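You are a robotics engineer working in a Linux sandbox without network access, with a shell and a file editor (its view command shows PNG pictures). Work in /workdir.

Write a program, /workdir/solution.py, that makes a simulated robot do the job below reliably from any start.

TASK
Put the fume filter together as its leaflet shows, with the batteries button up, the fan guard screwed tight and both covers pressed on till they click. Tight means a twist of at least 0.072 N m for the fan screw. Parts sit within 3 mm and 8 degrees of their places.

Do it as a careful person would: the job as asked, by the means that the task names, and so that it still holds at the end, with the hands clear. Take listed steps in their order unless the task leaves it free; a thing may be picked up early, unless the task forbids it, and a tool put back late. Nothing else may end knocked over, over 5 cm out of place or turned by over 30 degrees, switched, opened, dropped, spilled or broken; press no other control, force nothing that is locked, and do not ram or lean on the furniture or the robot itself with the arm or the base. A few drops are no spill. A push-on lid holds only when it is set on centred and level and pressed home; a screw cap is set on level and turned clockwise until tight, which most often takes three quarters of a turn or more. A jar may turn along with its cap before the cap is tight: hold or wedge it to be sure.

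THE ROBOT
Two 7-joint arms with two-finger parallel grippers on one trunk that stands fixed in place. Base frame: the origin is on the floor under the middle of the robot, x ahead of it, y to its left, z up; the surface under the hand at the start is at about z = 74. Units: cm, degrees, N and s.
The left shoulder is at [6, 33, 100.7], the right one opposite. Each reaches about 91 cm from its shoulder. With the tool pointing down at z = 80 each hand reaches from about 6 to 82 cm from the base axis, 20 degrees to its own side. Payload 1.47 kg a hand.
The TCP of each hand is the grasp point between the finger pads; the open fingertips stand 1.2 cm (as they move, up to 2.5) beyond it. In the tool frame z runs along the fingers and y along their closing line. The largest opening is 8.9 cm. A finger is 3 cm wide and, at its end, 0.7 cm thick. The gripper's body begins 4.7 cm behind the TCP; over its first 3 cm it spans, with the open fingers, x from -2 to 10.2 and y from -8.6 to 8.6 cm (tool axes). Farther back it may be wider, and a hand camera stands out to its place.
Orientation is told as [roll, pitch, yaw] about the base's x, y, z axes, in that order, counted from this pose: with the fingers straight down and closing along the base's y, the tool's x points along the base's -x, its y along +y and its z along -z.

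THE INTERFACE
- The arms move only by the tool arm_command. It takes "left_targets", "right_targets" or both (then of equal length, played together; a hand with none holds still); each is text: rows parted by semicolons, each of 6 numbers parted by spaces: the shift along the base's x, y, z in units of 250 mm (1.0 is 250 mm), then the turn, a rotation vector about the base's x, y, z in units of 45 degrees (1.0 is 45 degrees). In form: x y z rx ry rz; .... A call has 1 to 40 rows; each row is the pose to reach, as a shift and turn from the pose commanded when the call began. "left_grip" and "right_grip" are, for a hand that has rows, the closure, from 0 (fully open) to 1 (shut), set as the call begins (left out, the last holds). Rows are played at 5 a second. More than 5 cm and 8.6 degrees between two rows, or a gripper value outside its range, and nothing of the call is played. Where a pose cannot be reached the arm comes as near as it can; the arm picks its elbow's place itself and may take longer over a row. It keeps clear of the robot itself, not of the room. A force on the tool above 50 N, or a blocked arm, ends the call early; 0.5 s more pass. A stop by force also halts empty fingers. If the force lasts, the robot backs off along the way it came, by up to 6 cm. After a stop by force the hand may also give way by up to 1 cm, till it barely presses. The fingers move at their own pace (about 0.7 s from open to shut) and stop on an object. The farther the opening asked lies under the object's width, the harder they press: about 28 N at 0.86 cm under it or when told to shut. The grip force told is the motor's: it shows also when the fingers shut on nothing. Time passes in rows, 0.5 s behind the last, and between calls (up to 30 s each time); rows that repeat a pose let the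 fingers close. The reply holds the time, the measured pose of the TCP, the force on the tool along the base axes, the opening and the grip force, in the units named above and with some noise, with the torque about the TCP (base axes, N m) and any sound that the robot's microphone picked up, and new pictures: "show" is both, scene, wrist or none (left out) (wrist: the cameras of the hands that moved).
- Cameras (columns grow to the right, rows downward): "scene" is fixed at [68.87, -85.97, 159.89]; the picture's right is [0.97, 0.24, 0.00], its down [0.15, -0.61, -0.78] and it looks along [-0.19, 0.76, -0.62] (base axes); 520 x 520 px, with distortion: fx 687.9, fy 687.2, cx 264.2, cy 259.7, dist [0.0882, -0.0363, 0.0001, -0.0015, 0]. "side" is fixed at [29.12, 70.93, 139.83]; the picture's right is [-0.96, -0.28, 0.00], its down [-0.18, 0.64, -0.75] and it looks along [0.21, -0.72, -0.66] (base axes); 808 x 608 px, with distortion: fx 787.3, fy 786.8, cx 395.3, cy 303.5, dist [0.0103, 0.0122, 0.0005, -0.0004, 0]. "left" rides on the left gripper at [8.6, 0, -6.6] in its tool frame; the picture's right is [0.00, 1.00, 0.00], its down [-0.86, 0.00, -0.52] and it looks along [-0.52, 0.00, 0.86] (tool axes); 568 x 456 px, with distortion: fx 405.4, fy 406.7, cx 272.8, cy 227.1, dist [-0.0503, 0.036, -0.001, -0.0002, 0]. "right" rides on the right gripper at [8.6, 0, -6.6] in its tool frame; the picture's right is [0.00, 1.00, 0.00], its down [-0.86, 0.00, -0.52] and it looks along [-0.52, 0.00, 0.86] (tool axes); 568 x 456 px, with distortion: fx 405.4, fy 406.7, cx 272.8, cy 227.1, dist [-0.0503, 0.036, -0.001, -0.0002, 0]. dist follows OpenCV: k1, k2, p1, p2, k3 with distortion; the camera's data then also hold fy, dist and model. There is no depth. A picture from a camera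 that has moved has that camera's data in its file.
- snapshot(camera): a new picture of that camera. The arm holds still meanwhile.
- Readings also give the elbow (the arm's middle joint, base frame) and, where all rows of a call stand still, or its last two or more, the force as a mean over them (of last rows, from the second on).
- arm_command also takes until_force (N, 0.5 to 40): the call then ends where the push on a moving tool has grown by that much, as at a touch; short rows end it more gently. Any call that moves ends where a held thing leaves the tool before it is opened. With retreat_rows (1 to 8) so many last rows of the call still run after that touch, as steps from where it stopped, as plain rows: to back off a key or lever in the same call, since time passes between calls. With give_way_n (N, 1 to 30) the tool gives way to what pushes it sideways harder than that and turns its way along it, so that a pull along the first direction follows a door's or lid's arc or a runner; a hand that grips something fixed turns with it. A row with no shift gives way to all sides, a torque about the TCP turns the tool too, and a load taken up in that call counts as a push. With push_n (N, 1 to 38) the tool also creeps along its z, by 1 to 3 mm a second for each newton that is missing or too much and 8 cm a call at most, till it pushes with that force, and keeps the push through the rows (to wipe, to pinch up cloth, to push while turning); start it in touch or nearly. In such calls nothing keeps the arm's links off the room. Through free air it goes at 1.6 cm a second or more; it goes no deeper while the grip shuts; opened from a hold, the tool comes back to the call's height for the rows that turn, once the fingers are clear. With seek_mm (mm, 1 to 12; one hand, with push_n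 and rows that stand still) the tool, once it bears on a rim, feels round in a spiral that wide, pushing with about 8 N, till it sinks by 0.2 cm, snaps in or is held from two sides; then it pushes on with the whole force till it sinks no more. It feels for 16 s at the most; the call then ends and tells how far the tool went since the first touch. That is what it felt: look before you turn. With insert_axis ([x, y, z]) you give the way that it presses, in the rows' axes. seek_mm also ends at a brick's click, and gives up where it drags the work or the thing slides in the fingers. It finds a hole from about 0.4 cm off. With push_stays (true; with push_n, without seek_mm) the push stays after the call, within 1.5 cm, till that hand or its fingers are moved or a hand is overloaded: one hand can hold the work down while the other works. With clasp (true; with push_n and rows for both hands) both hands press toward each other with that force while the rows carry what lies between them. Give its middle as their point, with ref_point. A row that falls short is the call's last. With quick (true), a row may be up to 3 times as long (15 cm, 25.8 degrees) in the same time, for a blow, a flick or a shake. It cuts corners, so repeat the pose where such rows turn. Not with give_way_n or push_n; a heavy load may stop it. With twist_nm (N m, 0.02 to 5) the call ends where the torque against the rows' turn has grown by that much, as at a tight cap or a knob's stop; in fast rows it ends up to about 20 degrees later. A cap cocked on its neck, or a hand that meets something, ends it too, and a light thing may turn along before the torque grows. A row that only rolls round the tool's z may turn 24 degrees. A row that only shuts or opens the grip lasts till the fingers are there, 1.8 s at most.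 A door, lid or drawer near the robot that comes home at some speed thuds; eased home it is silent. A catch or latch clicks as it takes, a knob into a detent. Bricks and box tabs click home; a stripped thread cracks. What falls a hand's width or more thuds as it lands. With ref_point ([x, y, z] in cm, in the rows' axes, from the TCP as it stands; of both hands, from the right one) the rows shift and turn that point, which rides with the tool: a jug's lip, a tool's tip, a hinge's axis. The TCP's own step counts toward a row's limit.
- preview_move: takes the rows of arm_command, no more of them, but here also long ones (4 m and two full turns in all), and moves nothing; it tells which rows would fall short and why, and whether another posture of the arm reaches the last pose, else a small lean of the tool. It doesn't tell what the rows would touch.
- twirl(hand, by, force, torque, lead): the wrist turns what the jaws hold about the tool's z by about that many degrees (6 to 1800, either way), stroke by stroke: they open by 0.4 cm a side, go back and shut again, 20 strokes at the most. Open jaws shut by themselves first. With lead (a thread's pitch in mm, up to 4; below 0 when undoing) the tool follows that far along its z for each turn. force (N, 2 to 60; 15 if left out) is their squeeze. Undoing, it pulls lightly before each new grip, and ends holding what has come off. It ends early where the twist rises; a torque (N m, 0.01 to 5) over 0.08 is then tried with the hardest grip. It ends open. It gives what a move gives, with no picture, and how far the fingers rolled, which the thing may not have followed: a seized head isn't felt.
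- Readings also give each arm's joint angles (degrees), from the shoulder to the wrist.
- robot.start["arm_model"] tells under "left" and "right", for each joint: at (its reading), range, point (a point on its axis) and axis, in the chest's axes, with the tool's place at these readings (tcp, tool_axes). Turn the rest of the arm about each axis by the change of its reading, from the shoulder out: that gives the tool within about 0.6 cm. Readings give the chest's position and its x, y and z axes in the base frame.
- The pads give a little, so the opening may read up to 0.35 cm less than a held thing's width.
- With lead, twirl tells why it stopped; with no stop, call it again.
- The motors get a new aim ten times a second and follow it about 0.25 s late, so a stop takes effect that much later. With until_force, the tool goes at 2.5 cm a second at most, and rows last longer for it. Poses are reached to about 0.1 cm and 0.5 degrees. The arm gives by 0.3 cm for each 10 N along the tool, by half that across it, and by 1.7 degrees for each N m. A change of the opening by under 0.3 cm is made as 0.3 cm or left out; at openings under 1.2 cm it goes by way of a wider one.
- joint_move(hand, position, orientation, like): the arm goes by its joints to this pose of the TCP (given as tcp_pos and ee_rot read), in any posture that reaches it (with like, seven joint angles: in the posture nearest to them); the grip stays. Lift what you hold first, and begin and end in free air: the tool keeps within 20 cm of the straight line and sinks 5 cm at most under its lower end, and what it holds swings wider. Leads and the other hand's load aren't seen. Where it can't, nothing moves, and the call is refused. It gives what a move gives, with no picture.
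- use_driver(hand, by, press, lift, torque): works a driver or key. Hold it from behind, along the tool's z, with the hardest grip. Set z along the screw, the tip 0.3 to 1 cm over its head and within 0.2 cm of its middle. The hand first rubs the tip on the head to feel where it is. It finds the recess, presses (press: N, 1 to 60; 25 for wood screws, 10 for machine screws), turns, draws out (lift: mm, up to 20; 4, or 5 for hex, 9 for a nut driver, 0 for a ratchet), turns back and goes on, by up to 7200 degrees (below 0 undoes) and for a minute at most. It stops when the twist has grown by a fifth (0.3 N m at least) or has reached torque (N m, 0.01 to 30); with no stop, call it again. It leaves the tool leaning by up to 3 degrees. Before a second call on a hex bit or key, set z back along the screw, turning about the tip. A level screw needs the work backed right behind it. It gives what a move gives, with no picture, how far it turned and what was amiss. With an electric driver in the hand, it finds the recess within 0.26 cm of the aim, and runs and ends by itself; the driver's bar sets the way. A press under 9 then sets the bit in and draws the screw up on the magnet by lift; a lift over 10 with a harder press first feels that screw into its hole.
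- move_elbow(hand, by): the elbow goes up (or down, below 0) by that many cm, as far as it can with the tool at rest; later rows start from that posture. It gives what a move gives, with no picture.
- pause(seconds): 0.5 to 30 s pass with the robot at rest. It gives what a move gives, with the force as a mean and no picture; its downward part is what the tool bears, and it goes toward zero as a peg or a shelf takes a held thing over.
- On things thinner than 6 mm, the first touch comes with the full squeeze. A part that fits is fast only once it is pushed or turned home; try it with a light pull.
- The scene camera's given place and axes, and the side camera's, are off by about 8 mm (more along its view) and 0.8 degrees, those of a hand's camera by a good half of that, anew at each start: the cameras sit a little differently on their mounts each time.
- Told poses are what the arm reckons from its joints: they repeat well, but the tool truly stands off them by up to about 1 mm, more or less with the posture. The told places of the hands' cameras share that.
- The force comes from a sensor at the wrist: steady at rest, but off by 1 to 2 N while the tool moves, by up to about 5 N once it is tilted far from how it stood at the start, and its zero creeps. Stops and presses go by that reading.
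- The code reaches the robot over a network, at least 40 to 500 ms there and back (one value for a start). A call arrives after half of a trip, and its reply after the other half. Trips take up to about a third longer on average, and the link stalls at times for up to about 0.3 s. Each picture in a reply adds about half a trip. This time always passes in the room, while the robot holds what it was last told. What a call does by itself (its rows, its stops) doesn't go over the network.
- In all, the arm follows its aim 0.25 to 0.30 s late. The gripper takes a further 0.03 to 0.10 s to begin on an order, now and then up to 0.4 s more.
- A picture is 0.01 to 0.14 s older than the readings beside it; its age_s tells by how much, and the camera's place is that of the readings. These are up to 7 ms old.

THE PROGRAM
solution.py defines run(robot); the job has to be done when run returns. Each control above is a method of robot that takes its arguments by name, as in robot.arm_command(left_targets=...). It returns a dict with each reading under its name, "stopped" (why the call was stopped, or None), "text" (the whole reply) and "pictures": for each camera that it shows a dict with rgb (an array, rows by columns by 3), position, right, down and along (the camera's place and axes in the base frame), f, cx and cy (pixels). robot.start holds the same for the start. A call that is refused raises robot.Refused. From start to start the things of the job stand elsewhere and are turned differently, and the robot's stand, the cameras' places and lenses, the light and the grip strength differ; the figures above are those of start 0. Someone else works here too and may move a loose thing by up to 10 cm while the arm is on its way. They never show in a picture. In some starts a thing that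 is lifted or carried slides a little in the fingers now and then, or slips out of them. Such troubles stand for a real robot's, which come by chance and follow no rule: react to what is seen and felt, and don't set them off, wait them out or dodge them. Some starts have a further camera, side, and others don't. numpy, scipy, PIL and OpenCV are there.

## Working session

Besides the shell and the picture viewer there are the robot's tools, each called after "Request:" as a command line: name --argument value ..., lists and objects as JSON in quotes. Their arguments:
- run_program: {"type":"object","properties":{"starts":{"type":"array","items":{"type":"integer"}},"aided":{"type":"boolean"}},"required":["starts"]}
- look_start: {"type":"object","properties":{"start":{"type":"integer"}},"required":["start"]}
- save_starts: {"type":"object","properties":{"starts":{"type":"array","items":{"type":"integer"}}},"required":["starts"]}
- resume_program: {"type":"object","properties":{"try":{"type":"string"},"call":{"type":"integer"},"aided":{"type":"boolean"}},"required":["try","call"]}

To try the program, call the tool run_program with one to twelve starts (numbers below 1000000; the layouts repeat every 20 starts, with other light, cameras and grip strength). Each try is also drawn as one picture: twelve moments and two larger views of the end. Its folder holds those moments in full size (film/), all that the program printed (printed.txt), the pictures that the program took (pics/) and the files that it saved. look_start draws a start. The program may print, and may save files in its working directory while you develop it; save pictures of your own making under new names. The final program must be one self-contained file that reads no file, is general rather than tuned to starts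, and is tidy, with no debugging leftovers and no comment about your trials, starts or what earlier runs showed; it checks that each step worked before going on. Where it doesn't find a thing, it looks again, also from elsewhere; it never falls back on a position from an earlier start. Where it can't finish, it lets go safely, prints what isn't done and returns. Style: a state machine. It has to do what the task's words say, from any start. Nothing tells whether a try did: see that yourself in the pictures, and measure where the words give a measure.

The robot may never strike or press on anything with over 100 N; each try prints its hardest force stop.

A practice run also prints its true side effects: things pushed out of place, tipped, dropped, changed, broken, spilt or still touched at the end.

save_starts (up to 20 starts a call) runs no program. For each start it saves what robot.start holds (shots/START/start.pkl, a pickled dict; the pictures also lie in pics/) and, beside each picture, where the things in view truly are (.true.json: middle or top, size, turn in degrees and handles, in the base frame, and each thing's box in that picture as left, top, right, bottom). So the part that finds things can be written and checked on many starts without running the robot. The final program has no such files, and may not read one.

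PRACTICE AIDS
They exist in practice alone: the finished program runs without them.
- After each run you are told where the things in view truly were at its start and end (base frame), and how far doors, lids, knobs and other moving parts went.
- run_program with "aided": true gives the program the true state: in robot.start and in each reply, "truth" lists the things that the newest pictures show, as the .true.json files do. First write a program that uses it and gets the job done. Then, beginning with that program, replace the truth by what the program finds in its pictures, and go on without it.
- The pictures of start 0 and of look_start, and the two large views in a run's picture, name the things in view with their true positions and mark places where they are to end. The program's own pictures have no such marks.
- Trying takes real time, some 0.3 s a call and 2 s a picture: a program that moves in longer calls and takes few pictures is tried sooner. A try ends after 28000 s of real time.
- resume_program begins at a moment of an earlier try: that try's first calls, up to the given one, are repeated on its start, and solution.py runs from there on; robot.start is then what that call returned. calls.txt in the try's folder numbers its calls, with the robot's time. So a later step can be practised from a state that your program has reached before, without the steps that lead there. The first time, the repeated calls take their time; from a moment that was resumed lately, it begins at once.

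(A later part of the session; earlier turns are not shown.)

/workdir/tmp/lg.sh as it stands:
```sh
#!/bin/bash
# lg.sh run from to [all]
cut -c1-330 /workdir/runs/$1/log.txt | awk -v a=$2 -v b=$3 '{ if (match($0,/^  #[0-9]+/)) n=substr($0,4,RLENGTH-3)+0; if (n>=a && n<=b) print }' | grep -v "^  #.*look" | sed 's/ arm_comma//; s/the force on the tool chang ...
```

```bash
cd /workdir; ls runs/024_start25; grep -v "^  #" runs/024_start25/log.txt | tail -60 | cut -c1-220
```

```text
calls.txt
film
film.png
log.txt
pics
printed.txt
shown.pkl
solution.py
states.pkl
== DRIVE @424 screwdriver setbacks=0 cpu=49 wall=1035
hold screwdriver [ 0.01 -0.02 -0.02  0.25  0.08 -0.03] 0.62 0.66 220
guard [ 0.04 -0.1  -0.02 -0.01  0.15  0.98] 0.96 337
hole 1.63
 tip [5.5  2.48 2.7 ]
rned: 775.0
stopped: the twist has grown tip [5.56 2.57 1.99]
hold screwdriver [-0.01  0.01 -0.01  0.05 -0.13 -0.02] 0.61 0.66 220
guard [ 0.14 -0.06 -0.02 -0.    0.13  0.2 ] 0.95 335
hole 1.53
 tip [ 5.57 -2.97  2.58]
opped: the twist has grown tip [ 5.6  -2.68  1.99]
== FIT @446 screwdriver setbacks=0 cpu=49 wall=1593
hold screwdriver [-0.04 -0.    0.    0.02 -0.46 -0.01] 0.65 0.65 220
aimed [ 0.04  0.01  3.25  0.21 -0.19 -0.21]
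lowered [-0.01  0.02  1.42  0.19 -0.1  -0.2 ]
sought [-0.11  0.24  0.04 -0.54  1.08 -0.1 ] 
lowered [-0.12  0.25  0.04 -0.54  1.08 -0.1 ]
== CHECK @462 screwdriver setbacks=0 cpu=50 wall=1673
seated? [26.47 -9.47  1.15 -0.63 -0.58  7.27] 0.42
== PLAN @463 blue cover setbacks=0 cpu=50 wall=1674
plan blue cover right FIT tilt 0 w 5.7 7.5 cost 1.3 [-17.82 -20.68  -2.39  -0.     0.07  95.75] [-2.1 -0.   1.2  0.   0.   0. ]
== TAKE @463 blue cover setbacks=0 cpu=50 wall=1674
sight [-0.   -0.24 -0.   -0.    0.    0.06] 0.84
sight [-0.    0.01 -0.01 -0.    0.01  0.05] 0.72
at take [-0.03  0.   -0.03 -0.31 -0.11 -0.09]
== FIT @471 blue cover setbacks=0 cpu=51 wall=1688
hold blue cover [-0.   -0.    0.04  0.15  0.28 -0.05] 0.77 0.77 222
housing [-0.03 -0.08  0.    0.    0.    0.01] 0.86 80
aimed [-0.    0.02  2.27 -0.47 -0.21  0.  ]
lowered [ 0.01  0.04  0.31 -0.17 -0.11 -0.  ]
== PRESS @486 blue cover setbacks=0 cpu=51 wall=1734
TROUBLE the cover does not click
== RECOVER @495 blue cover setbacks=1 cpu=51 wall=1766
== LOCATE @495 blue cover setbacks=1 cpu=51 wall=1766
seated? [-0.16  0.09  0.16  0.37 -3.34  0.1 ] 0.72
== PRESS @504 blue cover setbacks=1 cpu=51 wall=1779
TROUBLE the cover does not click
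== RECOVER @513 blue cover setbacks=2 cpu=51 wall=1814
== LOCATE @513 blue cover setbacks=2 cpu=51 wall=1814
seated? [-0.18  0.11  0.14  0.47 -3.2   0.08] 0.71
== PRESS @522 blue cover setbacks=2 cpu=52 wall=1828
TROUBLE the cover does not click
== RECOVER @531 blue cover setbacks=3 cpu=52 wall=1861
== LOCATE @531 blue cover setbacks=3 cpu=52 wall=1861
seated? [-0.22  0.13  0.16  0.41 -3.03  0.11] 0.72
== PRESS @540 blue cover setbacks=3 cpu=52 wall=1874
TROUBLE the cover does not click
== RECOVER @549 blue cover setbacks=4 cpu=52 wall=1909
== LOCATE @549 blue cover setbacks=4 cpu=52 wall=1909
seated? [-0.27  0.16  0.17  0.57 -3.56  0.25] 0.7
== PRESS @558 blue cover setbacks=4 cpu=53 wall=1922
TROUBLE the cover does not click
== RECOVER @567 blue cover setbacks=5 cpu=53 wall=1955
== LOCATE @567 blue cover setbacks=5 cpu=53 wall=1955
seated? [-0.24  0.16  0.18 -0.02 -3.3   0.05] 0.68
== PRESS @576 blue cover setbacks=5 cpu=53 wall=1968
TROUBLE the cover does not click
== FINISH @585 blue cover setbacks=6 cpu=53 wall=2001
END cpu=53
```

```bash
cd /workdir; tmp/lg.sh 024_start25 463 515 all; python3 tmp/ov.py 130 2 024_start25:472-504
```

```text
seated? [26.47 -9.47 1.15 -0.63 -0.58 7.27] 0.42
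== PLAN @463 blue cover setbacks=0 cpu=50 wall=1674
plan blue cover right FIT tilt 0 w 5.7 7.5 cost 1.3 [-17.82 -20.68 -2.39 -0. 0.07 95.75] [-2.1 -0. 1.2 0. 0. 0. ]
== TAKE @463 blue cover setbacks=0 cpu=50 wall=1674
 #464 t=973.7 r n=1 {'grip': 0.156} p=[52.02, -23.74, 87.92] r=[-0.8, 0.0, -79.1] f=[0.3, 0.3, -0.2] w=7.48 
 #465 t=976.2 r joint_mov n=1 {} p=[40.9, 20.26, 84.15] r=[-0.2, 0.1, 6.0] f=[0.2, 0.0, 0.0] w=7.48 
sight [-0. -0.24 -0. -0. 0. 0.06] 0.84
 #467 t=980.4 r n=7 {'uf': 4} p=[40.85, 20.08, 78.16] r=[-0.2, 0.1, 6.0] f=[0.3, 0.1, -0.5] w=7.48 
sight [-0. 0.01 -0.01 -0. 0.01 0.05] 0.72
 #469 t=981.9 r n=2 {'uf': 4} p=[40.86, 20.09, 77.67] r=[0.3, -0.1, 6.0] f=[0.1, 0.5, -0.6] w=7.48 
at take [-0.03 0. -0.03 -0.31 -0.11 -0.09]
 #470 t=983.1 r n=1 {'grip': 0.46} p=[40.85, 20.07, 77.65] r=[0.2, -0.1, 6.0] f=[-0.1, 0.3, -0.4] w=5.71 
 #471 t=984.2 r n=2 {} p=[40.79, 20.02, 80.6] r=[0.2, -0.1, 5.9] f=[0.3, 0.3, -0.6] w=5.71 
== FIT @471 blue cover setbacks=0 cpu=51 wall=1688
 #472 t=988.4 r n=17 {} p=[61.57, 4.53, 86.86] r=[0.2, -0.3, -89.9] f=[0.2, 0.8, -0.2] w=5.71 
 #474 t=990.4 r n=3 {'uf': 5} p=[61.48, 4.53, 84.26] r=[0.2, -0.3, -89.8] f=[0.2, 0.5, -0.4] w=5.71 
hold blue cover [-0. -0. 0.04 0.15 0.28 -0.05] 0.77 0.77 222
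housing [-0.03 -0.08 0. 0. 0. 0.01] 0.86 80
 #476 t=991.7 r n=1 {} p=[61.54, 4.68, 84.13] r=[0.3, -0.3, -89.8] f=[-0.1, 0.3, 0.0] w=5.71 
 #477 t=992.6 r n=1 {} p=[61.41, 4.49, 83.78] r=[-0.1, -0.1, -90.2] f=[0.2, -0.3, -0.6] w=5.71 
 #478 t=993.5 r n=1 {} p=[61.43, 4.66, 83.61] r=[0.4, -0.9, -90.0] f=[0.2, 0.1, -0.6] w=5.71 
aimed [-0. 0.02 2.27 -0.47 -0.21 0. ]
 #479 t=996.2 r n=10 {'uf': 3} p=[61.44, 4.62, 82.97] r=[0.3, -0.8, -90.1] f=[0.3, 0.3, -0.3] w=5.71 
 #480 t=998.4 r n=7 {'uf': 3} p=[61.56, 4.68, 81.7] r=[0.3, -0.5, -90.0] f=[0.2, 0.2, -0.1] w=5.71 row 7 TOUCH 
 #481 t=999.6 r n=3 {'uf': 3} p=[61.42, 4.69, 81.66] r=[0.3, -0.6, -90.0] f=[0.4, 0.2, -0.7] w=5.71 row 3 TOUCH 
 #482 t=1000.8 r n=2 {'uf': 3} p=[61.44, 4.67, 81.65] r=[0.3, -0.6, -90.0] f=[-0.1, 0.1, -0.3] w=5.71 row 2 TOUCH 
lowered [0.01 0.04 0.31 -0.17 -0.11 -0. ]
 #483 t=1003.1 r n=8 {'push_n': 12} p=[61.46, 4.71, 81.62] r=[0.2, -1.0, -90.0] f=[-4.3, -2.2, 11.6] w=5.71 
 #484 t=1005.4 r n=8 {'push_n': 22} p=[61.54, 4.79, 81.4] r=[0.4, -0.4, -90.0] f=[-9.0, -4.3, 22.0] w=5.76 
 #485 t=1007.3 r n=1 {'grip': 0.262} p=[61.53, 4.78, 81.4] r=[0.4, -0.4, -89.9] f=[0.4, 0.2, -0.6] w=6.55 
 #486 t=1008.6 r n=3 {} p=[61.47, 4.67, 84.73] r=[0.2, -0.9, -90.0] f=[0.3, 0.3, -0.4] w=6.55 
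== PRESS @486 blue cover setbacks=0 cpu=51 wall=1734
 #487 t=1009.9 r n=1 {'grip': 1.0} p=[61.48, 4.64, 84.76] r=[0.2, -0.9, -90.0] f=[0.1, 0.3, -0.3] w=0.0 
 #488 t=1011.2 r joint_mov n=1 {} p=[61.47, 4.69, 86.38] r=[0.0, -0.1, -90.0] f=[-0.1, 0.3, -0.3] w=0.0 
 #489 t=1013.4 r n=7 {'uf': 3} p=[61.46, 4.64, 83.59] r=[-0.1, -0.2, -89.9] f=[0.2, 0.7, 0.9] w=0.0 row 7 TOUCH 
 #490 t=1014.5 r n=2 {'uf': 3} p=[61.48, 4.65, 83.6] r=[0.0, -0.1, -89.9] f=[0.1, 0.4, 0.2] w=0.0 row 2 TOUCH 
 #491 t=1016.8 r n=8 {'push_n': 12} p=[61.52, 4.68, 83.54] r=[0.2, -0.2, -90.0] f=[-3.6, -1.6, 10.5] w=0.0 
 #492 t=1019.3 r n=8 {'push_n': 25} p=[61.52, 4.71, 83.51] r=[0.5, -0.5, -90.1] f=[-9.4, -5.9, 24.9] w=0.0 
 #493 t=1021.6 r n=8 {'push_n': 38} p=[61.52, 4.72, 83.5] r=[0.6, -0.8, -90.3] f=[-16.0, -10.2, 37.4] w=0.0 
 #494 t=1022.9 r n=3 {} p=[61.29, 4.52, 86.46] r=[-0.5, 1.0, -89.7] f=[0.0, 0.4, -0.3] w=0.0 
 #495 t=1024.4 r n=1 {'grip': 0.0} p=[61.32, 4.57, 86.55] r=[-0.4, 1.0, -89.7] f=[0.2, 0.4, -0.4] w=8.88 
TROUBLE the cover does not click
== RECOVER @495 blue cover setbacks=1 cpu=51 wall=1766
== LOCATE @495 blue cover setbacks=1 cpu=51 wall=1766
 #496 t=1027.1 r joint_mov n=1 {} p=[60.27, 4.65, 90.65] r=[0.2, 0.0, 0.0] f=[0.0, 0.5, -0.5] w=8.88 
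 #498 t=1030.1 r joint_mov n=1 {} p=[61.43, 5.86, 90.6] r=[0.0, 0.0, -90.1] f=[0.2, 0.0, 0.0] w=8.88 
 #500 t=1032.7 r joint_mov n=1 {} p=[61.45, -1.99, 88.06] r=[-0.1, 50.0, -90.2] f=[-1.0, -0.3, 0.1] w=8.88 
 #502 t=1035.4 r joint_mov n=1 {} p=[61.19, 1.16, 89.29] r=[-21.1, 15.1, -131.2] f=[-0.3, -0.1, -0.3] w=8.88 
 #503 t=1037.9 r joint_mov n=1 {} p=[60.94, 4.68, 90.71] r=[0.0, 9.9, -179.7] f=[-0.1, 0.6, -0.5] w=8.88 
seated? [-0.16 0.09 0.16 0.37 -3.34 0.1 ] 0.72
== PRESS @504 blue cover setbacks=1 cpu=51 wall=1779
 #505 t=1039.8 r n=1 {'grip': 1.0} p=[60.94, 4.66, 90.68] r=[0.0, 9.8, 179.8] f=[-0.2, 0.2, -0.8] w=0.0 
 #506 t=1042.6 r joint_mov n=1 {} p=[61.47, 4.69, 86.41] r=[0.1, 0.1, -90.0] f=[-0.2, 0.1, -0.3] w=0.0 
 #507 t=1044.8 r n=7 {'uf': 3} p=[61.45, 4.63, 83.62] r=[0.1, 0.1, -90.1] f=[0.1, -0.2, 0.7] w=0.0 row 7 TOUCH 
 #508 t=1046.0 r n=2 {'uf': 3} p=[61.48, 4.65, 83.63] r=[0.1, 0.1, -90.1] f=[-0.5, 0.4, 0.2] w=0.0 row 2 TOUCH 
 #509 t=1048.3 r n=8 {'push_n': 12} p=[61.49, 4.7, 83.55] r=[0.5, 0.0, -90.2] f=[-3.7, -1.7, 11.4] w=0.0 
 #510 t=1050.6 r n=8 {'push_n': 25} p=[61.49, 4.73, 83.52] r=[0.7, -0.3, -90.3] f=[-10.3, -5.8, 25.1] w=0.0 
 #511 t=1052.8 r n=8 {'push_n': 38} p=[61.55, 4.77, 83.51] r=[0.5, -0.7, -90.3] f=[-16.8, -10.0, 37.9] w=0.0 
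 #512 t=1054.2 r n=3 {} p=[61.28, 4.56, 86.51] r=[-0.5, 0.6, -89.8] f=[-0.1, 0.2, -0.2] w=0.0 
 #513 t=1055.7 r n=1 {'grip': 0.0} p=[61.33, 4.52, 86.5] r=[-0.4, 0.6, -89.8] f=[0.0, 0.2, -0.5] w=8.88 
TROUBLE the cover does not click
== RECOVER @513 blue cover setbacks=2 cpu=51 wall=1814
== LOCATE @513 blue cover setbacks=2 cpu=51 wall=1814
 #514 t=1058.4 r joint_mov n=1 {} p=[60.26, 4.61, 90.64] r=[0.1, 0.0, -0.1] f=[0.0, 0.3, -0.4] w=8.88 
```

View /workdir/tmp/m.png

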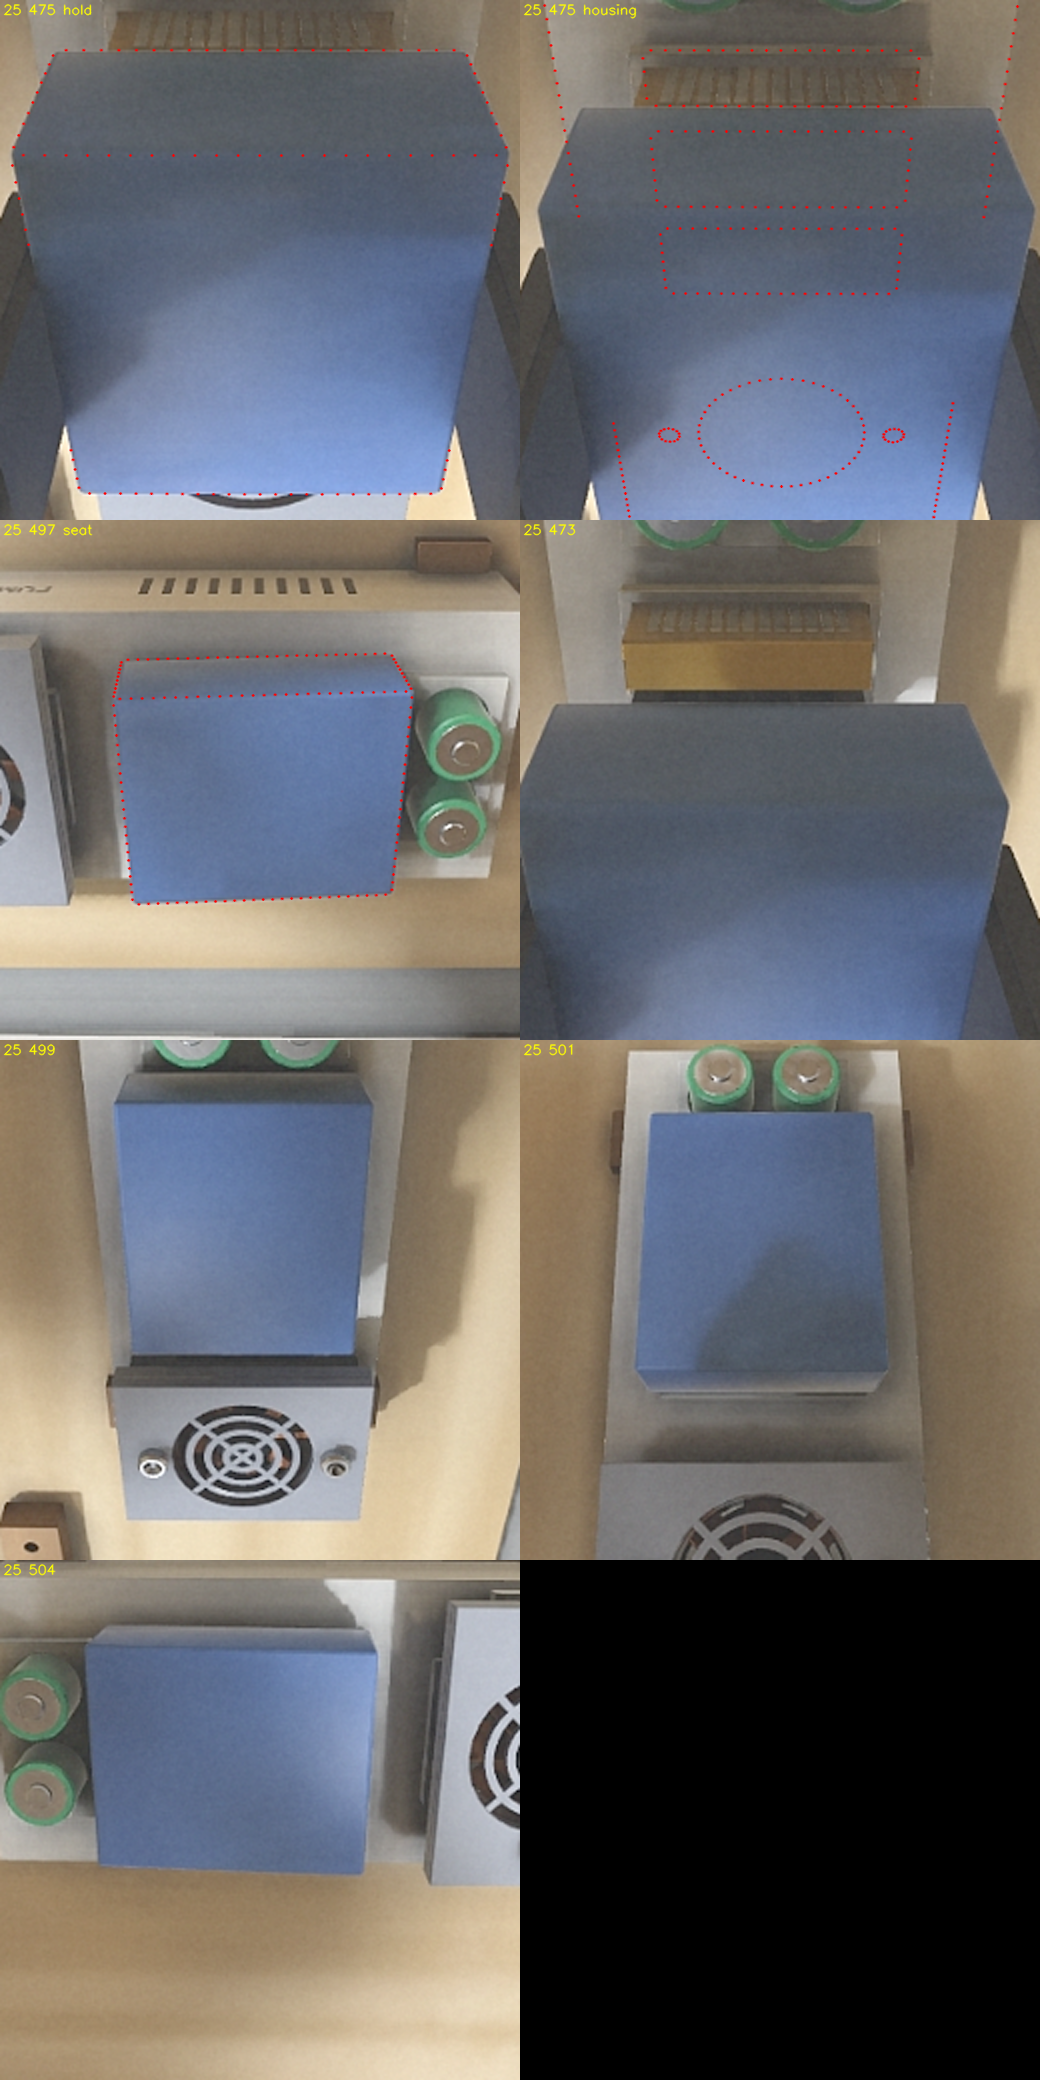

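```bash
cd /workdir; for r in runs/02[0-4]*; do awk -v r=$r '/^== /{on=($2=="FIT"||$2=="PRESS"||$2=="CHECK") && /cover/; if(on) print r, $2,$3,$4} on && /^(housing|aimed|lowered|sought|seated|TROUBLE|hold)/{print "    ",$0} on && /push_n/{match($0,/push_n[^}]*/); a=substr($0,RSTART,RLENGTH); match($0,/p=\[[^]]*\]/); b=substr($0,RSTART,RLENGTH); match($0,/f=\[[^]]*\]/); print "     ",a,b,substr($0,RSTART,RLENGTH), ($0~/snap/?"SNAP":"")}' $r/log.txt; done | grep -v "CHECK" | cut -c1-120 | head -230
```

```text
runs/022_start9 FIT @708 blue
     hold blue cover [ 0.02 -0.01  0.01 -0.04 -0.    0.02] 0.6 0.66 86
     housing [ 0.   -0.03  0.   -0.    0.    0.05]
     aimed [-0.06  0.    2.33  0.1  -0.15  0.08]
     lowered 0.36
      push_n': 10, 'seek_mm': 2.5 p=[51.51, 9.55, 81.27] f=[0.9, 0.6, 1.2] SNAP
     sought [-0.02 -0.06 -0.04  0.3   0.15 -0.12] ped in row 1 (right hand): it sank and bears again, or is held from tw
     lowered -0.04
     seated? [ 0.02  0.01 -0.04  0.05  0.14  0.12] 0.7
runs/022_start9 FIT @756 green
     hold green cover [-0.13 -0.    0.03 -0.03 -0.97  0.01] 0.6 0.72 62
     housing [ 0.01  0.04 -0.    0.   -0.   -0.06]
     aimed [ 0.04 -0.01  2.26  0.12 -0.15 -0.35]
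     lowered 0.3
      push_n': 10, 'seek_mm': 2.5 p=[51.49, 15.05, 81.36] f=[0.4, 0.0, 0.7] SNAP
     sought [-0.07  0.   -0.11  0.02  0.15 -0.24] ped in row 1 (right hand): it sank and bears again, or is held from tw
     lowered -0.11
     seated? [-0.13  0.   -0.06 -0.23  0.41 -0.24] 0.69
runs/024_start21 FIT @598 blue
     hold blue cover [-0.03 -0.    0.02 -0.    0.09  0.01] 0.7 0.7 160
     housing [-0.02  0.02 -0.    0.   -0.   -0.06] 0.91 77
     aimed [-0.02  0.04  2.27 -0.14  0.27 -0.04]
     lowered [-0.01  0.08  0.31 -0.14  0.27 -0.04]
      push_n': 12 p=[61.37, 4.71, 81.57] f=[-3.6, -1.2, 11.7] 
      push_n': 22 p=[61.49, 4.67, 81.14] f=[-8.9, -7.1, 21.6] SNAP
     seated? [-0.08  0.07 -0.04 -0.2   0.08 -0.13] 0.72
runs/024_start21 FIT @623 green
     hold green cover [-0.47  0.    0.27 -0.23 -1.93  0.2 ] 0.73 0.94 140
     housing [ 0.    0.08 -0.   -0.    0.    0.08] 1.0 80
     TROUBLE the part has slid too far in the fingers
runs/024_start21 FIT @659 green
     hold green cover [-0.12  0.01  0.09  0.03  0.45 -0.02] 0.65 0.68 136
     housing [-0.12 -0.03  0.    0.   -0.   -0.02] 0.86 70
     aimed [ 0.02 -0.05  2.3  -0.06  0.11  0.13]
     lowered [ 0.05 -0.05  0.22 -0.06  0.01 -0.37]
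      push_n': 12 p=[61.53, 10.15, 81.66] f=[-3.5, -3.3, 12.0] 
      push_n': 22 p=[61.6, 10.2, 80.96] f=[-4.9, -4.8, 19.8] SNAP
     seated? [ 0.01  0.1  -0.03  0.01  0.64 -0.31] 0.62
runs/024_start25 FIT @471 blue
     hold blue cover [-0.   -0.    0.04  0.15  0.28 -0.05] 0.77 0.77 222
     housing [-0.03 -0.08  0.    0.    0.    0.01] 0.86 80
     aimed [-0.    0.02  2.27 -0.47 -0.21  0.  ]
     lowered [ 0.01  0.04  0.31 -0.17 -0.11 -0.  ]
      push_n': 12 p=[61.46, 4.71, 81.62] f=[-4.3, -2.2, 11.6] 
      push_n': 22 p=[61.54, 4.79, 81.4] f=[-9.0, -4.3, 22.0] 
runs/024_start25 PRESS @486 blue
      push_n': 12 p=[61.52, 4.68, 83.54] f=[-3.6, -1.6, 10.5] 
      push_n': 25 p=[61.52, 4.71, 83.51] f=[-9.4, -5.9, 24.9] 
      push_n': 38 p=[61.52, 4.72, 83.5] f=[-16.0, -10.2, 37.4] 
     TROUBLE the cover does not click
runs/024_start25 PRESS @504 blue
      push_n': 12 p=[61.49, 4.7, 83.55] f=[-3.7, -1.7, 11.4] 
      push_n': 25 p=[61.49, 4.73, 83.52] f=[-10.3, -5.8, 25.1] 
      push_n': 38 p=[61.55, 4.77, 83.51] f=[-16.8, -10.0, 37.9] 
     TROUBLE the cover does not click
runs/024_start25 PRESS @522 blue
      push_n': 12 p=[61.5, 4.69, 83.56] f=[-4.6, -2.2, 11.8] 
      push_n': 25 p=[61.52, 4.71, 83.54] f=[-10.9, -6.1, 24.5] 
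      push_n': 38 p=[61.53, 4.73, 83.52] f=[-16.2, -10.3, 37.7] 
     TROUBLE the cover does not click
runs/024_start25 PRESS @540 blue
      push_n': 12 p=[61.51, 4.68, 83.57] f=[-4.4, -3.4, 12.1] 
      push_n': 25 p=[61.51, 4.69, 83.54] f=[-10.0, -6.4, 25.1] 
      push_n': 38 p=[61.53, 4.71, 83.52] f=[-16.4, -10.3, 37.8] 
     TROUBLE the cover does not click
runs/024_start25 PRESS @558 blue
      push_n': 12 p=[61.49, 4.72, 83.56] f=[-4.6, -1.9, 11.9] 
      push_n': 25 p=[61.53, 4.71, 83.54] f=[-10.8, -5.8, 24.5] 
      push_n': 38 p=[61.54, 4.73, 83.52] f=[-16.2, -10.1, 37.7] 
     TROUBLE the cover does not click
runs/024_start25 PRESS @576 blue
      push_n': 12 p=[61.46, 4.69, 83.58] f=[-5.8, -3.1, 12.5] 
      push_n': 25 p=[61.48, 4.71, 83.54] f=[-11.0, -5.7, 24.6] 
      push_n': 38 p=[61.49, 4.74, 83.52] f=[-17.6, -10.0, 38.3] 
     TROUBLE the cover does not click
runs/024_start53 FIT @444 blue
     hold blue cover [-0.    0.    0.03 -0.17  0.68  0.05] 0.93 0.94 222
     housing [ 0.   -0.04  0.   -0.    0.    0.01] 1.0 19
     aimed [ 0.04  0.02  2.32  0.04 -0.48  0.06]
     lowered [ 0.04  0.07  0.3   0.04 -0.38  0.06]
      push_n': 12 p=[56.48, 9.56, 81.26] f=[-3.7, -1.8, 11.5] SNAP
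     seated? [-0.11  0.02 -0.05  0.09  0.54 -0.19] 0.71
runs/024_start53 FIT @468 green
     hold green cover [-0.09  0.    0.1  -0.01  0.66  0.  ] 0.93 0.95 136
     housing [-0.    0.07 -0.    0.   -0.   -0.07] 1.0 76
     aimed [ 0.01 -0.02  2.33  0.38  0.09  0.02]
     lowered [-0.   -0.05  0.29  0.28  0.09 -0.18]
      push_n': 12 p=[56.75, 14.61, 81.68] f=[-1.8, 1.4, 11.6] 
      push_n': 22 p=[56.81, 14.6, 81.64] f=[-6.0, 3.1, 21.5] 
runs/024_start53 PRESS @482 green
      push_n': 12 p=[56.78, 14.7, 83.67] f=[-2.2, 1.0, 11.5] 
      push_n': 25 p=[56.79, 14.69, 83.65] f=[-8.7, 3.6, 23.7] 
      push_n': 38 p=[56.81, 14.69, 83.63] f=[-16.2, 6.5, 37.9] 
     TROUBLE the cover does not click
```

```bash
cd /workdir; tmp/lg.sh 024_start53 460 530 | cut -c1-200; python3 tmp/ov.py 130 1.6 024_start53:469-510
```

```text
 #461 t=955.3 l n=1 {'grip': 0.19} p=[28.22, 49.93, 104.98] r=[-0.1, 0.1, 60.0] f=[0.2, -0.3, 0.3] w=7.2 
sight [0.01 0.12 -0. 0. -0. 0.05] 0.78
 #464 t=960.9 l n=7 {'uf': 4} p=[43.85, 23.04, 78.21] r=[0.0, 0.0, 68.1] f=[0.3, -0.1, 0.3] w=7.2 
sight [0.04 0.06 -0. -0. 0. 0.19] 0.77
 #466 t=962.3 l n=2 {'uf': 4} p=[43.95, 23.13, 77.67] r=[0.0, 0.0, 68.6] f=[0.2, -0.1, 0.3] w=7.2 
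at take [-0.03 -0.03 0.02 -0.02 0.05 -0.09]
 #467 t=963.7 l n=1 {'grip': 0.494} p=[43.94, 23.13, 77.66] r=[0.0, 0.0, 68.6] f=[0.1, 0.0, 0.2] w=5.44 
== FIT @468 green cover setbacks=0 cpu=51 wall=1661
 #471 t=969.7 l n=3 {'uf': 5} p=[56.55, 14.8, 84.33] r=[-0.2, 0.0, 90.0] f=[0.0, 0.0, 0.3] w=5.44 
hold green cover [-0.09 0. 0.1 -0.01 0.66 0. ] 0.93 0.95 136
housing [-0. 0.07 -0. 0. -0. -0.07] 1.0 76
aimed [0.01 -0.02 2.33 0.38 0.09 0.02]
 #476 t=976.0 l n=11 {'uf': 3} p=[56.64, 14.63, 83.02] r=[0.0, -1.1, 89.9] f=[0.5, -0.1, 0.0] w=5.44 
 #477 t=978.1 l n=7 {'uf': 3} p=[56.65, 14.61, 81.68] r=[0.0, -1.1, 90.0] f=[0.3, 0.0, 0.8] w=5.44 row 7 TOUCH 
 #478 t=979.3 l n=2 {'uf': 3} p=[56.64, 14.6, 81.68] r=[0.0, -1.0, 89.8] f=[-0.1, -0.3, 0.7] w=5.44 row 2 TOUCH 
lowered [-0. -0.05 0.29 0.28 0.09 -0.18]
 #479 t=981.7 l n=8 {'push_n': 12} p=[56.75, 14.61, 81.68] r=[-0.3, -0.5, 90.2] f=[-1.8, 1.4, 11.6] w=5.44 
 #480 t=984.0 l n=8 {'push_n': 22} p=[56.81, 14.6, 81.64] r=[-0.1, -0.6, 89.9] f=[-6.0, 3.1, 21.5] w=5.44 
 #481 t=986.0 l n=1 {'grip': 0.298} p=[56.8, 14.59, 81.64] r=[-0.1, -0.6, 89.9] f=[0.0, 0.1, 0.4] w=6.28 
== PRESS @482 green cover setbacks=0 cpu=51 wall=1707
 #483 t=988.7 l n=1 {'grip': 1.0} p=[56.61, 14.64, 85.32] r=[-0.1, -0.6, 90.3] f=[0.1, -0.1, 0.4] w=0.0 
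 #485 t=991.9 l n=7 {'uf': 3} p=[56.65, 14.72, 83.72] r=[0.1, -0.2, 89.8] f=[0.1, 0.3, 1.3] w=0.0 row 7 TOUCH 
 #486 t=993.0 l n=2 {'uf': 3} p=[56.65, 14.72, 83.72] r=[0.1, -0.2, 89.8] f=[0.2, 0.4, 1.2] w=0.0 row 2 TOUCH 
 #487 t=995.3 l n=8 {'push_n': 12} p=[56.78, 14.7, 83.67] r=[-0.3, 0.0, 89.8] f=[-2.2, 1.0, 11.5] w=0.0 
 #488 t=997.7 l n=8 {'push_n': 25} p=[56.79, 14.69, 83.65] r=[-0.4, -0.1, 89.8] f=[-8.7, 3.6, 23.7] w=0.0 
 #489 t=1000.0 l n=8 {'push_n': 38} p=[56.81, 14.69, 83.63] r=[-0.4, -0.2, 89.8] f=[-16.2, 6.5, 37.9] w=0.0 
 #491 t=1003.0 l n=1 {'grip': 0.0} p=[56.47, 14.79, 87.16] r=[0.2, 0.2, 90.3] f=[0.0, 0.1, 0.6] w=8.88 
TROUBLE the cover does not click
== RECOVER @491 green cover setbacks=1 cpu=51 wall=1739
== LOCATE @491 green cover setbacks=1 cpu=51 wall=1739
seated? [0.27 0.42 0.31 -0.01 0.89 -0. ] 0.75
inspect green cover (([-7.28, 0.82, 3.17, -0.05, -0.08, 0. ]), (0.25))
inspect green cover (([-7.22, 0.97, 3.18, 0.12, -0.07, -179.83]), (0.24))
== SURVEY @521 green cover setbacks=1 cpu=78 wall=1820
```

View /workdir/tmp/m.png

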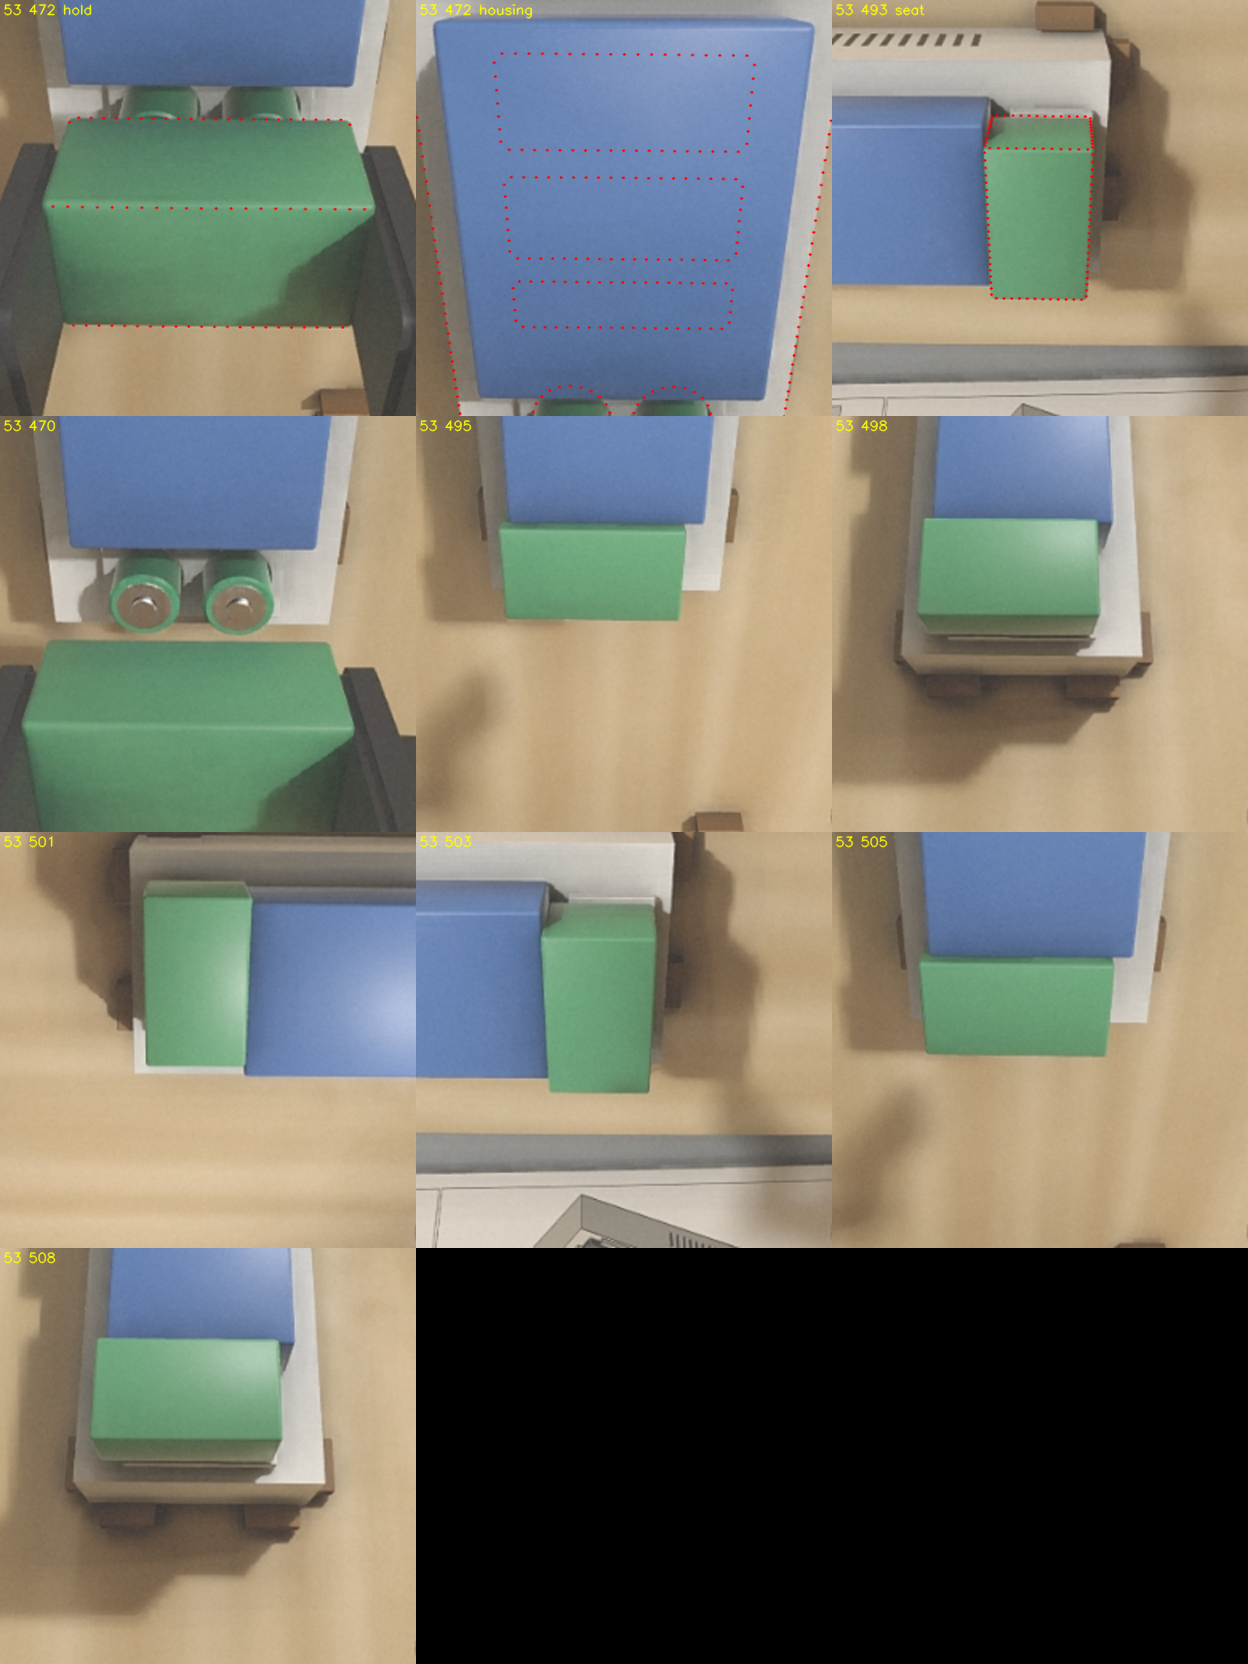

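```bash
cd /workdir; grep -v "^  #" runs/024_start36/log.txt | awk '/== PLAN.*fan guard/{on=1} on' | cut -c1-170 | head -150
```

```text
== PLAN @288 fan guard setbacks=0 cpu=47 wall=724
plan fan guard right FIT tilt 0 w 5.6 7.4 cost 1.66 [ 29.34  11.14  -3.31  -5.32  11.63 117.01] [  5.5   -0.     1.28   0.     0.   180.  ]
== TAKE @288 fan guard setbacks=0 cpu=47 wall=724
sight [-0.12 -0.12 -0.11 -0.62  0.08 -0.33] 0.98
sight [ 0.03 -0.03  0.05  0.11 -0.18  0.04] 0.91
at take [ 0.04  0.03 -0.01 -0.05 -0.16 -0.09]
== FIT @298 fan guard setbacks=0 cpu=47 wall=745
hold fan guard [-0.09 -0.01  0.02 -0.65 -0.56  0.43] 0.79 0.79 632
housing [-0.07 -0.01  0.    0.   -0.   -0.35] 0.86 61
aimed [-0.02  0.    0.88  0.14  0.26  0.37]
lowered [ 0.   -0.    0.48 -0.06 -0.14  0.17]
sought [-0.   -0.01 -0.04 -0.26 -0.04 -0.03]  (right hand): it sank and bears again, or is held from two sides; the commanded pose is now the measured one
lowered [ 0.06  0.01 -0.04 -0.26 -0.04 -0.03]
== CHECK @313 fan guard setbacks=0 cpu=48 wall=811
seated? [-0.08 -0.   -0.07  0.36 -0.04  0.09] 0.72
== PLAN @314 screw setbacks=0 cpu=48 wall=812
plan screw right SET_DOWN tilt 84 w 0.9 2.7 cost 1.56 [-17.94  -6.99  -3.23 -19.22  82.42  21.25] [ -6.   -15.    -3.24 -21.95  81.93  24.38]
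== TAKE @314 screw setbacks=0 cpu=51 wall=815
sight [ 0.01  0.05  0.   -0.    0.   -0.75] 0.93
sight [-0.   -0.1   0.    0.    0.   -1.75] 0.83
at take [ 0.02  0.02  0.01  0.1  -0.2   0.09]
== SET_DOWN @325 screw setbacks=0 cpu=51 wall=846
hold screw [ 0.04 -0.02  0.    0.    0.   -0.01] 0.5 0.5 114
lowered [-0.02  0.05 -0.   -0.07  0.36 -0.08]
inspect screw (array([ -5.99, -14.97,  -3.22, -23.63,  81.61,  26.15]), np.float64(0.73))
== PLAN @347 screw setbacks=0.5 cpu=53 wall=905
plan screw right FIT tilt 33 w 0.9 2.7 cost 1.62 [ -5.99 -14.97  -3.22 -23.63  81.61  26.15] [  5.5   2.7   2.3   0.    0.  -90. ]
== TAKE @347 screw setbacks=0.5 cpu=53 wall=906
sight [-0.   -0.02 -0.    0.    0.    0.  ] 1.11
sight [-0. -0.  0.  0.  0.  0.] 1.05
at take [-0.02 -0.04  0.03 -0.28 -0.2  -0.11]
== FIT @359 screw setbacks=0.5 cpu=54 wall=937
hold screw [-0.02 -0.01 -0.03 -0.01  0.01  0.  ] 0.92 0.92 100
housing [ 0.04 -0.07  0.   -0.    0.    0.  ] 0.99 74
guard [-0.1  -0.14  0.02  0.04 -0.03  0.14] 0.96 148
aimed [ 0.06 -0.08  0.88  0.07  0.35 -0.3 ]
lowered [ 0.02 -0.04  0.05  0.07  0.35 -0.3 ]
== CHECK @370 screw setbacks=0.5 cpu=54 wall=982
guard [ 0.01 -0.13 -0.   -0.12  0.06 -0.71] 0.97 329
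hole 0.28
TROUBLE the part is not seen in its seat
== RECOVER @371 screw setbacks=1.5 cpu=54 wall=983
== LOCATE @371 screw setbacks=1.5 cpu=54 wall=983
guard [ 0.03  0.04 -0.03  0.07  0.04 -0.97] 0.95 338
hole 0.37
inspect screw (array([ 5.3 ,  1.8 ,  2.55, -6.06, 53.77, 11.75]), np.float64(0.56))
== PLAN @389 screw setbacks=1.5 cpu=68 wall=1031
plan screw right FIT tilt 28 w 0.9 2.7 cost 1.01 [ 5.3   1.8   2.55 -6.06 53.77 11.75] [  5.5   2.7   2.3   0.    0.  -90. ]
== TAKE @389 screw setbacks=1.5 cpu=68 wall=1032
sight [0.   0.16 0.   0.   0.   3.  ] 0.7
sight [-0.06  0.06  0.    0.    0.    0.  ] 0.57
at take [-0.14  0.    0.29  0.12  0.   -0.06]
== FIT @399 screw setbacks=1.5 cpu=69 wall=1060
hold screw [ 0.01  0.    0.02  0.   -0.01 -0.  ] 0.29 0.29 100
TROUBLE the part is not seen in the fingers
== RECOVER @403 screw setbacks=2.5 cpu=69 wall=1076
== SET_DOWN @404 screw setbacks=2.5 cpu=71 wall=1081
TROUBLE the part has left the fingers
== RECOVER @405 screw setbacks=3.5 cpu=71 wall=1094
== LOCATE @405 screw setbacks=3.5 cpu=71 wall=1094
guard [ 0.11 -0.21 -0.01 -0.   -0.   -0.99] 0.15 343
hole 1.16
guard [-0.33  0.28 -0.03  0.01  0.04  0.04] 0.23 355
hole 1.01
guard [ 0.11  0.29 -0.01  0.03  0.01  0.2 ] 0.19 300
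hole 1.04
guard [0.17 0.49 0.   0.01 0.01 1.32] 0.18 237
hole 1.18
== PLAN @415 screw setbacks=0 cpu=72 wall=1115
plan screw left SET_DOWN tilt 84 w 0.9 2.7 cost 1.74 [  1.73 -15.66  -3.22 -82.33  51.77  91.36] [  -3.    -12.     -3.24 -120.44    0.    133.77]
== TAKE @415 screw setbacks=0 cpu=75 wall=1119
sight [-0.06  0.03  0.    0.    0.    5.  ] 0.72
sight [-0.06 -0.01  0.    0.   -0.   -4.75] 0.59
at take [-0.06 -0.   -0.03 -0.18 -0.01 -0.13]
== SET_DOWN @428 screw setbacks=0 cpu=76 wall=1152
hold screw [-0.05  0.   -0.01 -0.   -0.   -0.  ] 0.56 0.56 114
lowered [-0.04  0.02  0.06 -0.13 -0.56 -0.25]
inspect screw (array([  -3.07,  -12.02,   -3.23, -118.97,    3.2 ,  132.1 ]), np.float64(0.78))
== PLAN @451 screw setbacks=0.5 cpu=77 wall=1201
plan screw left FIT tilt 28 w 0.9 2.7 cost 1.38 [  -3.07  -12.02   -3.23 -118.97    3.2   132.1 ] [ 5.5 -2.7  2.3  0.  -0.  90. ]
== TAKE @451 screw setbacks=0.5 cpu=78 wall=1201
sight [-0.04 -0.02 -0.    0.   -0.    0.25] 0.75
sight [ 0.01  0.   -0.    0.    0.   -1.  ] 0.7
at take [-0.01  0.01  0.03 -0.04 -0.09  0.  ]
== FIT @463 screw setbacks=0.5 cpu=78 wall=1229
hold screw [ 0.02 -0.02  0.03 -0.   -0.    0.  ] 0.44 0.44 100
housing [-0.01  0.04 -0.   -0.    0.    0.  ] 0.83 93
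guard [ 0.22  0.21  0.   -0.03 -0.04  0.11] 0.29 129
aimed [-0.08 -0.07  0.98 -0.19 -0.17 -0.44]
lowered [-0.03 -0.07  0.16 -0.19 -0.17 -0.54]
== CHECK @474 screw setbacks=0.5 cpu=78 wall=1261
guard [-0.27 -0.3  -0.02 -0.   -0.02  0.28] 0.26 330
hole 0.7
TROUBLE the part is not seen in its seat
== RECOVER @475 screw setbacks=1.5 cpu=78 wall=1262
== LOCATE @475 screw setbacks=1.5 cpu=78 wall=1262
guard [ 0.33  0.03 -0.    0.01 -0.   -0.09] 0.23 276
hole 0.84
guard [-0.04 -0.27  0.01  0.   -0.01  0.02] 0.23 346
hole 0.55
inspect screw (array([   5.  ,   -3.57,    2.17,   66.42,   39.85, -102.81]), np.float64(0.64))
== PLAN @491 screw setbacks=1.5 cpu=81 wall=1298
plan screw right FIT tilt 28 w 0.9 2.7 cost 1.91 [   5.     -3.57    2.17   66.42   39.85 -102.81] [ 5.5 -2.7  2.3  0.  -0.  75. ]
== TAKE @491 screw setbacks=1.5 cpu=82 wall=1298
sight [-0.03  0.18 -0.    0.   -0.   -4.75] 0.9
TROUBLE the fingers met something
== RECOVER @498 screw setbacks=2.5 cpu=82 wall=1326
== LOCATE @498 screw setbacks=2.5 cpu=82 wall=1326
guard [ 0.44  0.12  0.01  0.01 -0.01  1.45] 0.15 301
hole 0.56
inspect screw (array([   7.8 ,   -8.06,   -3.23,  114.73,   10.96, -127.41]), np.float64(0.67))
inspect screw (array([  7.1 ,  -7.95,  -2.45, -37.86, 120.05,  19.77]), np.float64(0.71))
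== PLAN @527 screw setbacks=2.5 cpu=91 wall=1398
plan blue cover left SET_DOWN tilt 0 w 5.7 7.5 cost 0.29 [  8.39 -15.42  -2.4   -0.03   0.06 144.29] [ -3.   -15.    -2.41   0.     0.   150.  ]
== TAKE @527 screw setbacks=2.5 cpu=109 wall=1417
sight [-0.06 -0.09 -0.01 -0.    0.    0.58] 0.79
sight [ 0.05  0.07  0.   -0.    0.   -0.14] 0.8
at take [ 0.04 -0.09 -0.04 -0.07  0.1  -0.13]
== SET_DOWN @537 screw setbacks=2.5 cpu=109 wall=1455
hold blue cover [-0.12 -0.   -0.02  0.05 -0.13  0.  ] 0.6 0.88 162
lowered [ 0.05  0.05  0.03 -0.07 -0.11 -0.23]
inspect blue cover (array([ -2.88, -15.03,  -2.44,  -0.03,   0.07, 149.78]), np.float64(0.78))
== PLAN @557 screw setbacks=3.0 cpu=111 wall=1491
plan blue cover right SET_DOWN tilt 0 w 5.7 7.5 cost 0.5 [ -2.88 -15.03  -2.44  -0.05  -0.02 -30.22] [ -3.   -15.    -2.41   0.    -0.    30.  ]
== TAKE @557 screw setbacks=3.0 cpu=125 wall=1505
sight [ 0.02 -0.01  0.    0.   -0.    0.09] 0.9
sight [-0.01  0.   -0.    0.   -0.    0.01] 0.6
at take [-0.02 -0.02  0.04 -0.1  -0.11 -0.11]
== SET_DOWN @566 screw setbacks=3.0 cpu=125 wall=1534
hold blue cover [-0.08  0.    0.    0.01  0.06 -0.08] 0.78 0.78 170
lowered [-0.   -0.01 -0.01  0.04  0.1   0.07]
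inspect blue cover (array([  -3.09,  -15.08,   -2.42,   -0.01,   -0.07, -149.8 ]), np.float64(0.76))
== PLAN @586 screw setbacks=3.5 cpu=127 wall=1573
plan blue cover right SET_DOWN tilt 0 w 5.7 7.5 cost 0.46 [  -3.09  -15.08   -2.42   -0.01   -0.07 -149.8 ] [ -3.   -15.    -2.41  -0.    -0.   -90.  ]
== TAKE @586 screw setbacks=3.5 cpu=141 wall=1588
sight [-0.01  0.02 -0.   -0.   -0.   -0.23] 0.79
sight [ 0.   -0.   -0.   -0.    0.    0.05] 0.62
at take [ 0.02  0.04 -0.03 -0.01  0.1   0.33]
== SET_DOWN @594 screw setbacks=3.5 cpu=141 wall=1612
hold blue cover [-0.03 -0.    0.01 -0.13  0.41 -0.11] 0.83 0.81 174
lowered [ 0.05 -0.01  0.01 -0.04  0.15  0.1 ]
inspect blue cover (array([ -3.09, -14.92,  -2.42,  -0.05,   0.04,  90.04]), np.float64(0.77))
== PLAN @614 screw setbacks=4.0 cpu=143 wall=1653
plan blue cover right SET_DOWN tilt 0 w 5.7 7.5 cost 0.29 [ -3.09 -14.92  -2.42  -0.04  -0.05 -89.96] [ -3.   -15.    -2.41  -0.    -0.   -90.  ]
== TAKE @614 screw setbacks=4.0 cpu=159 wall=1669
sight [ 0.02 -0.01  0.    0.   -0.    0.05] 0.68
sight [-0.01 -0.02 -0.01  0.    0.01 -0.05] 0.62
at take [-0.06 -0.03 -0.02 -0.2  -0.39 -0.06]
== SET_DOWN @622 screw setbacks=4.0 cpu=159 wall=1694
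hold blue cover [-0.08  0.   -0.01 -0.02  0.05  0.06] 0.72 0.8 172
```

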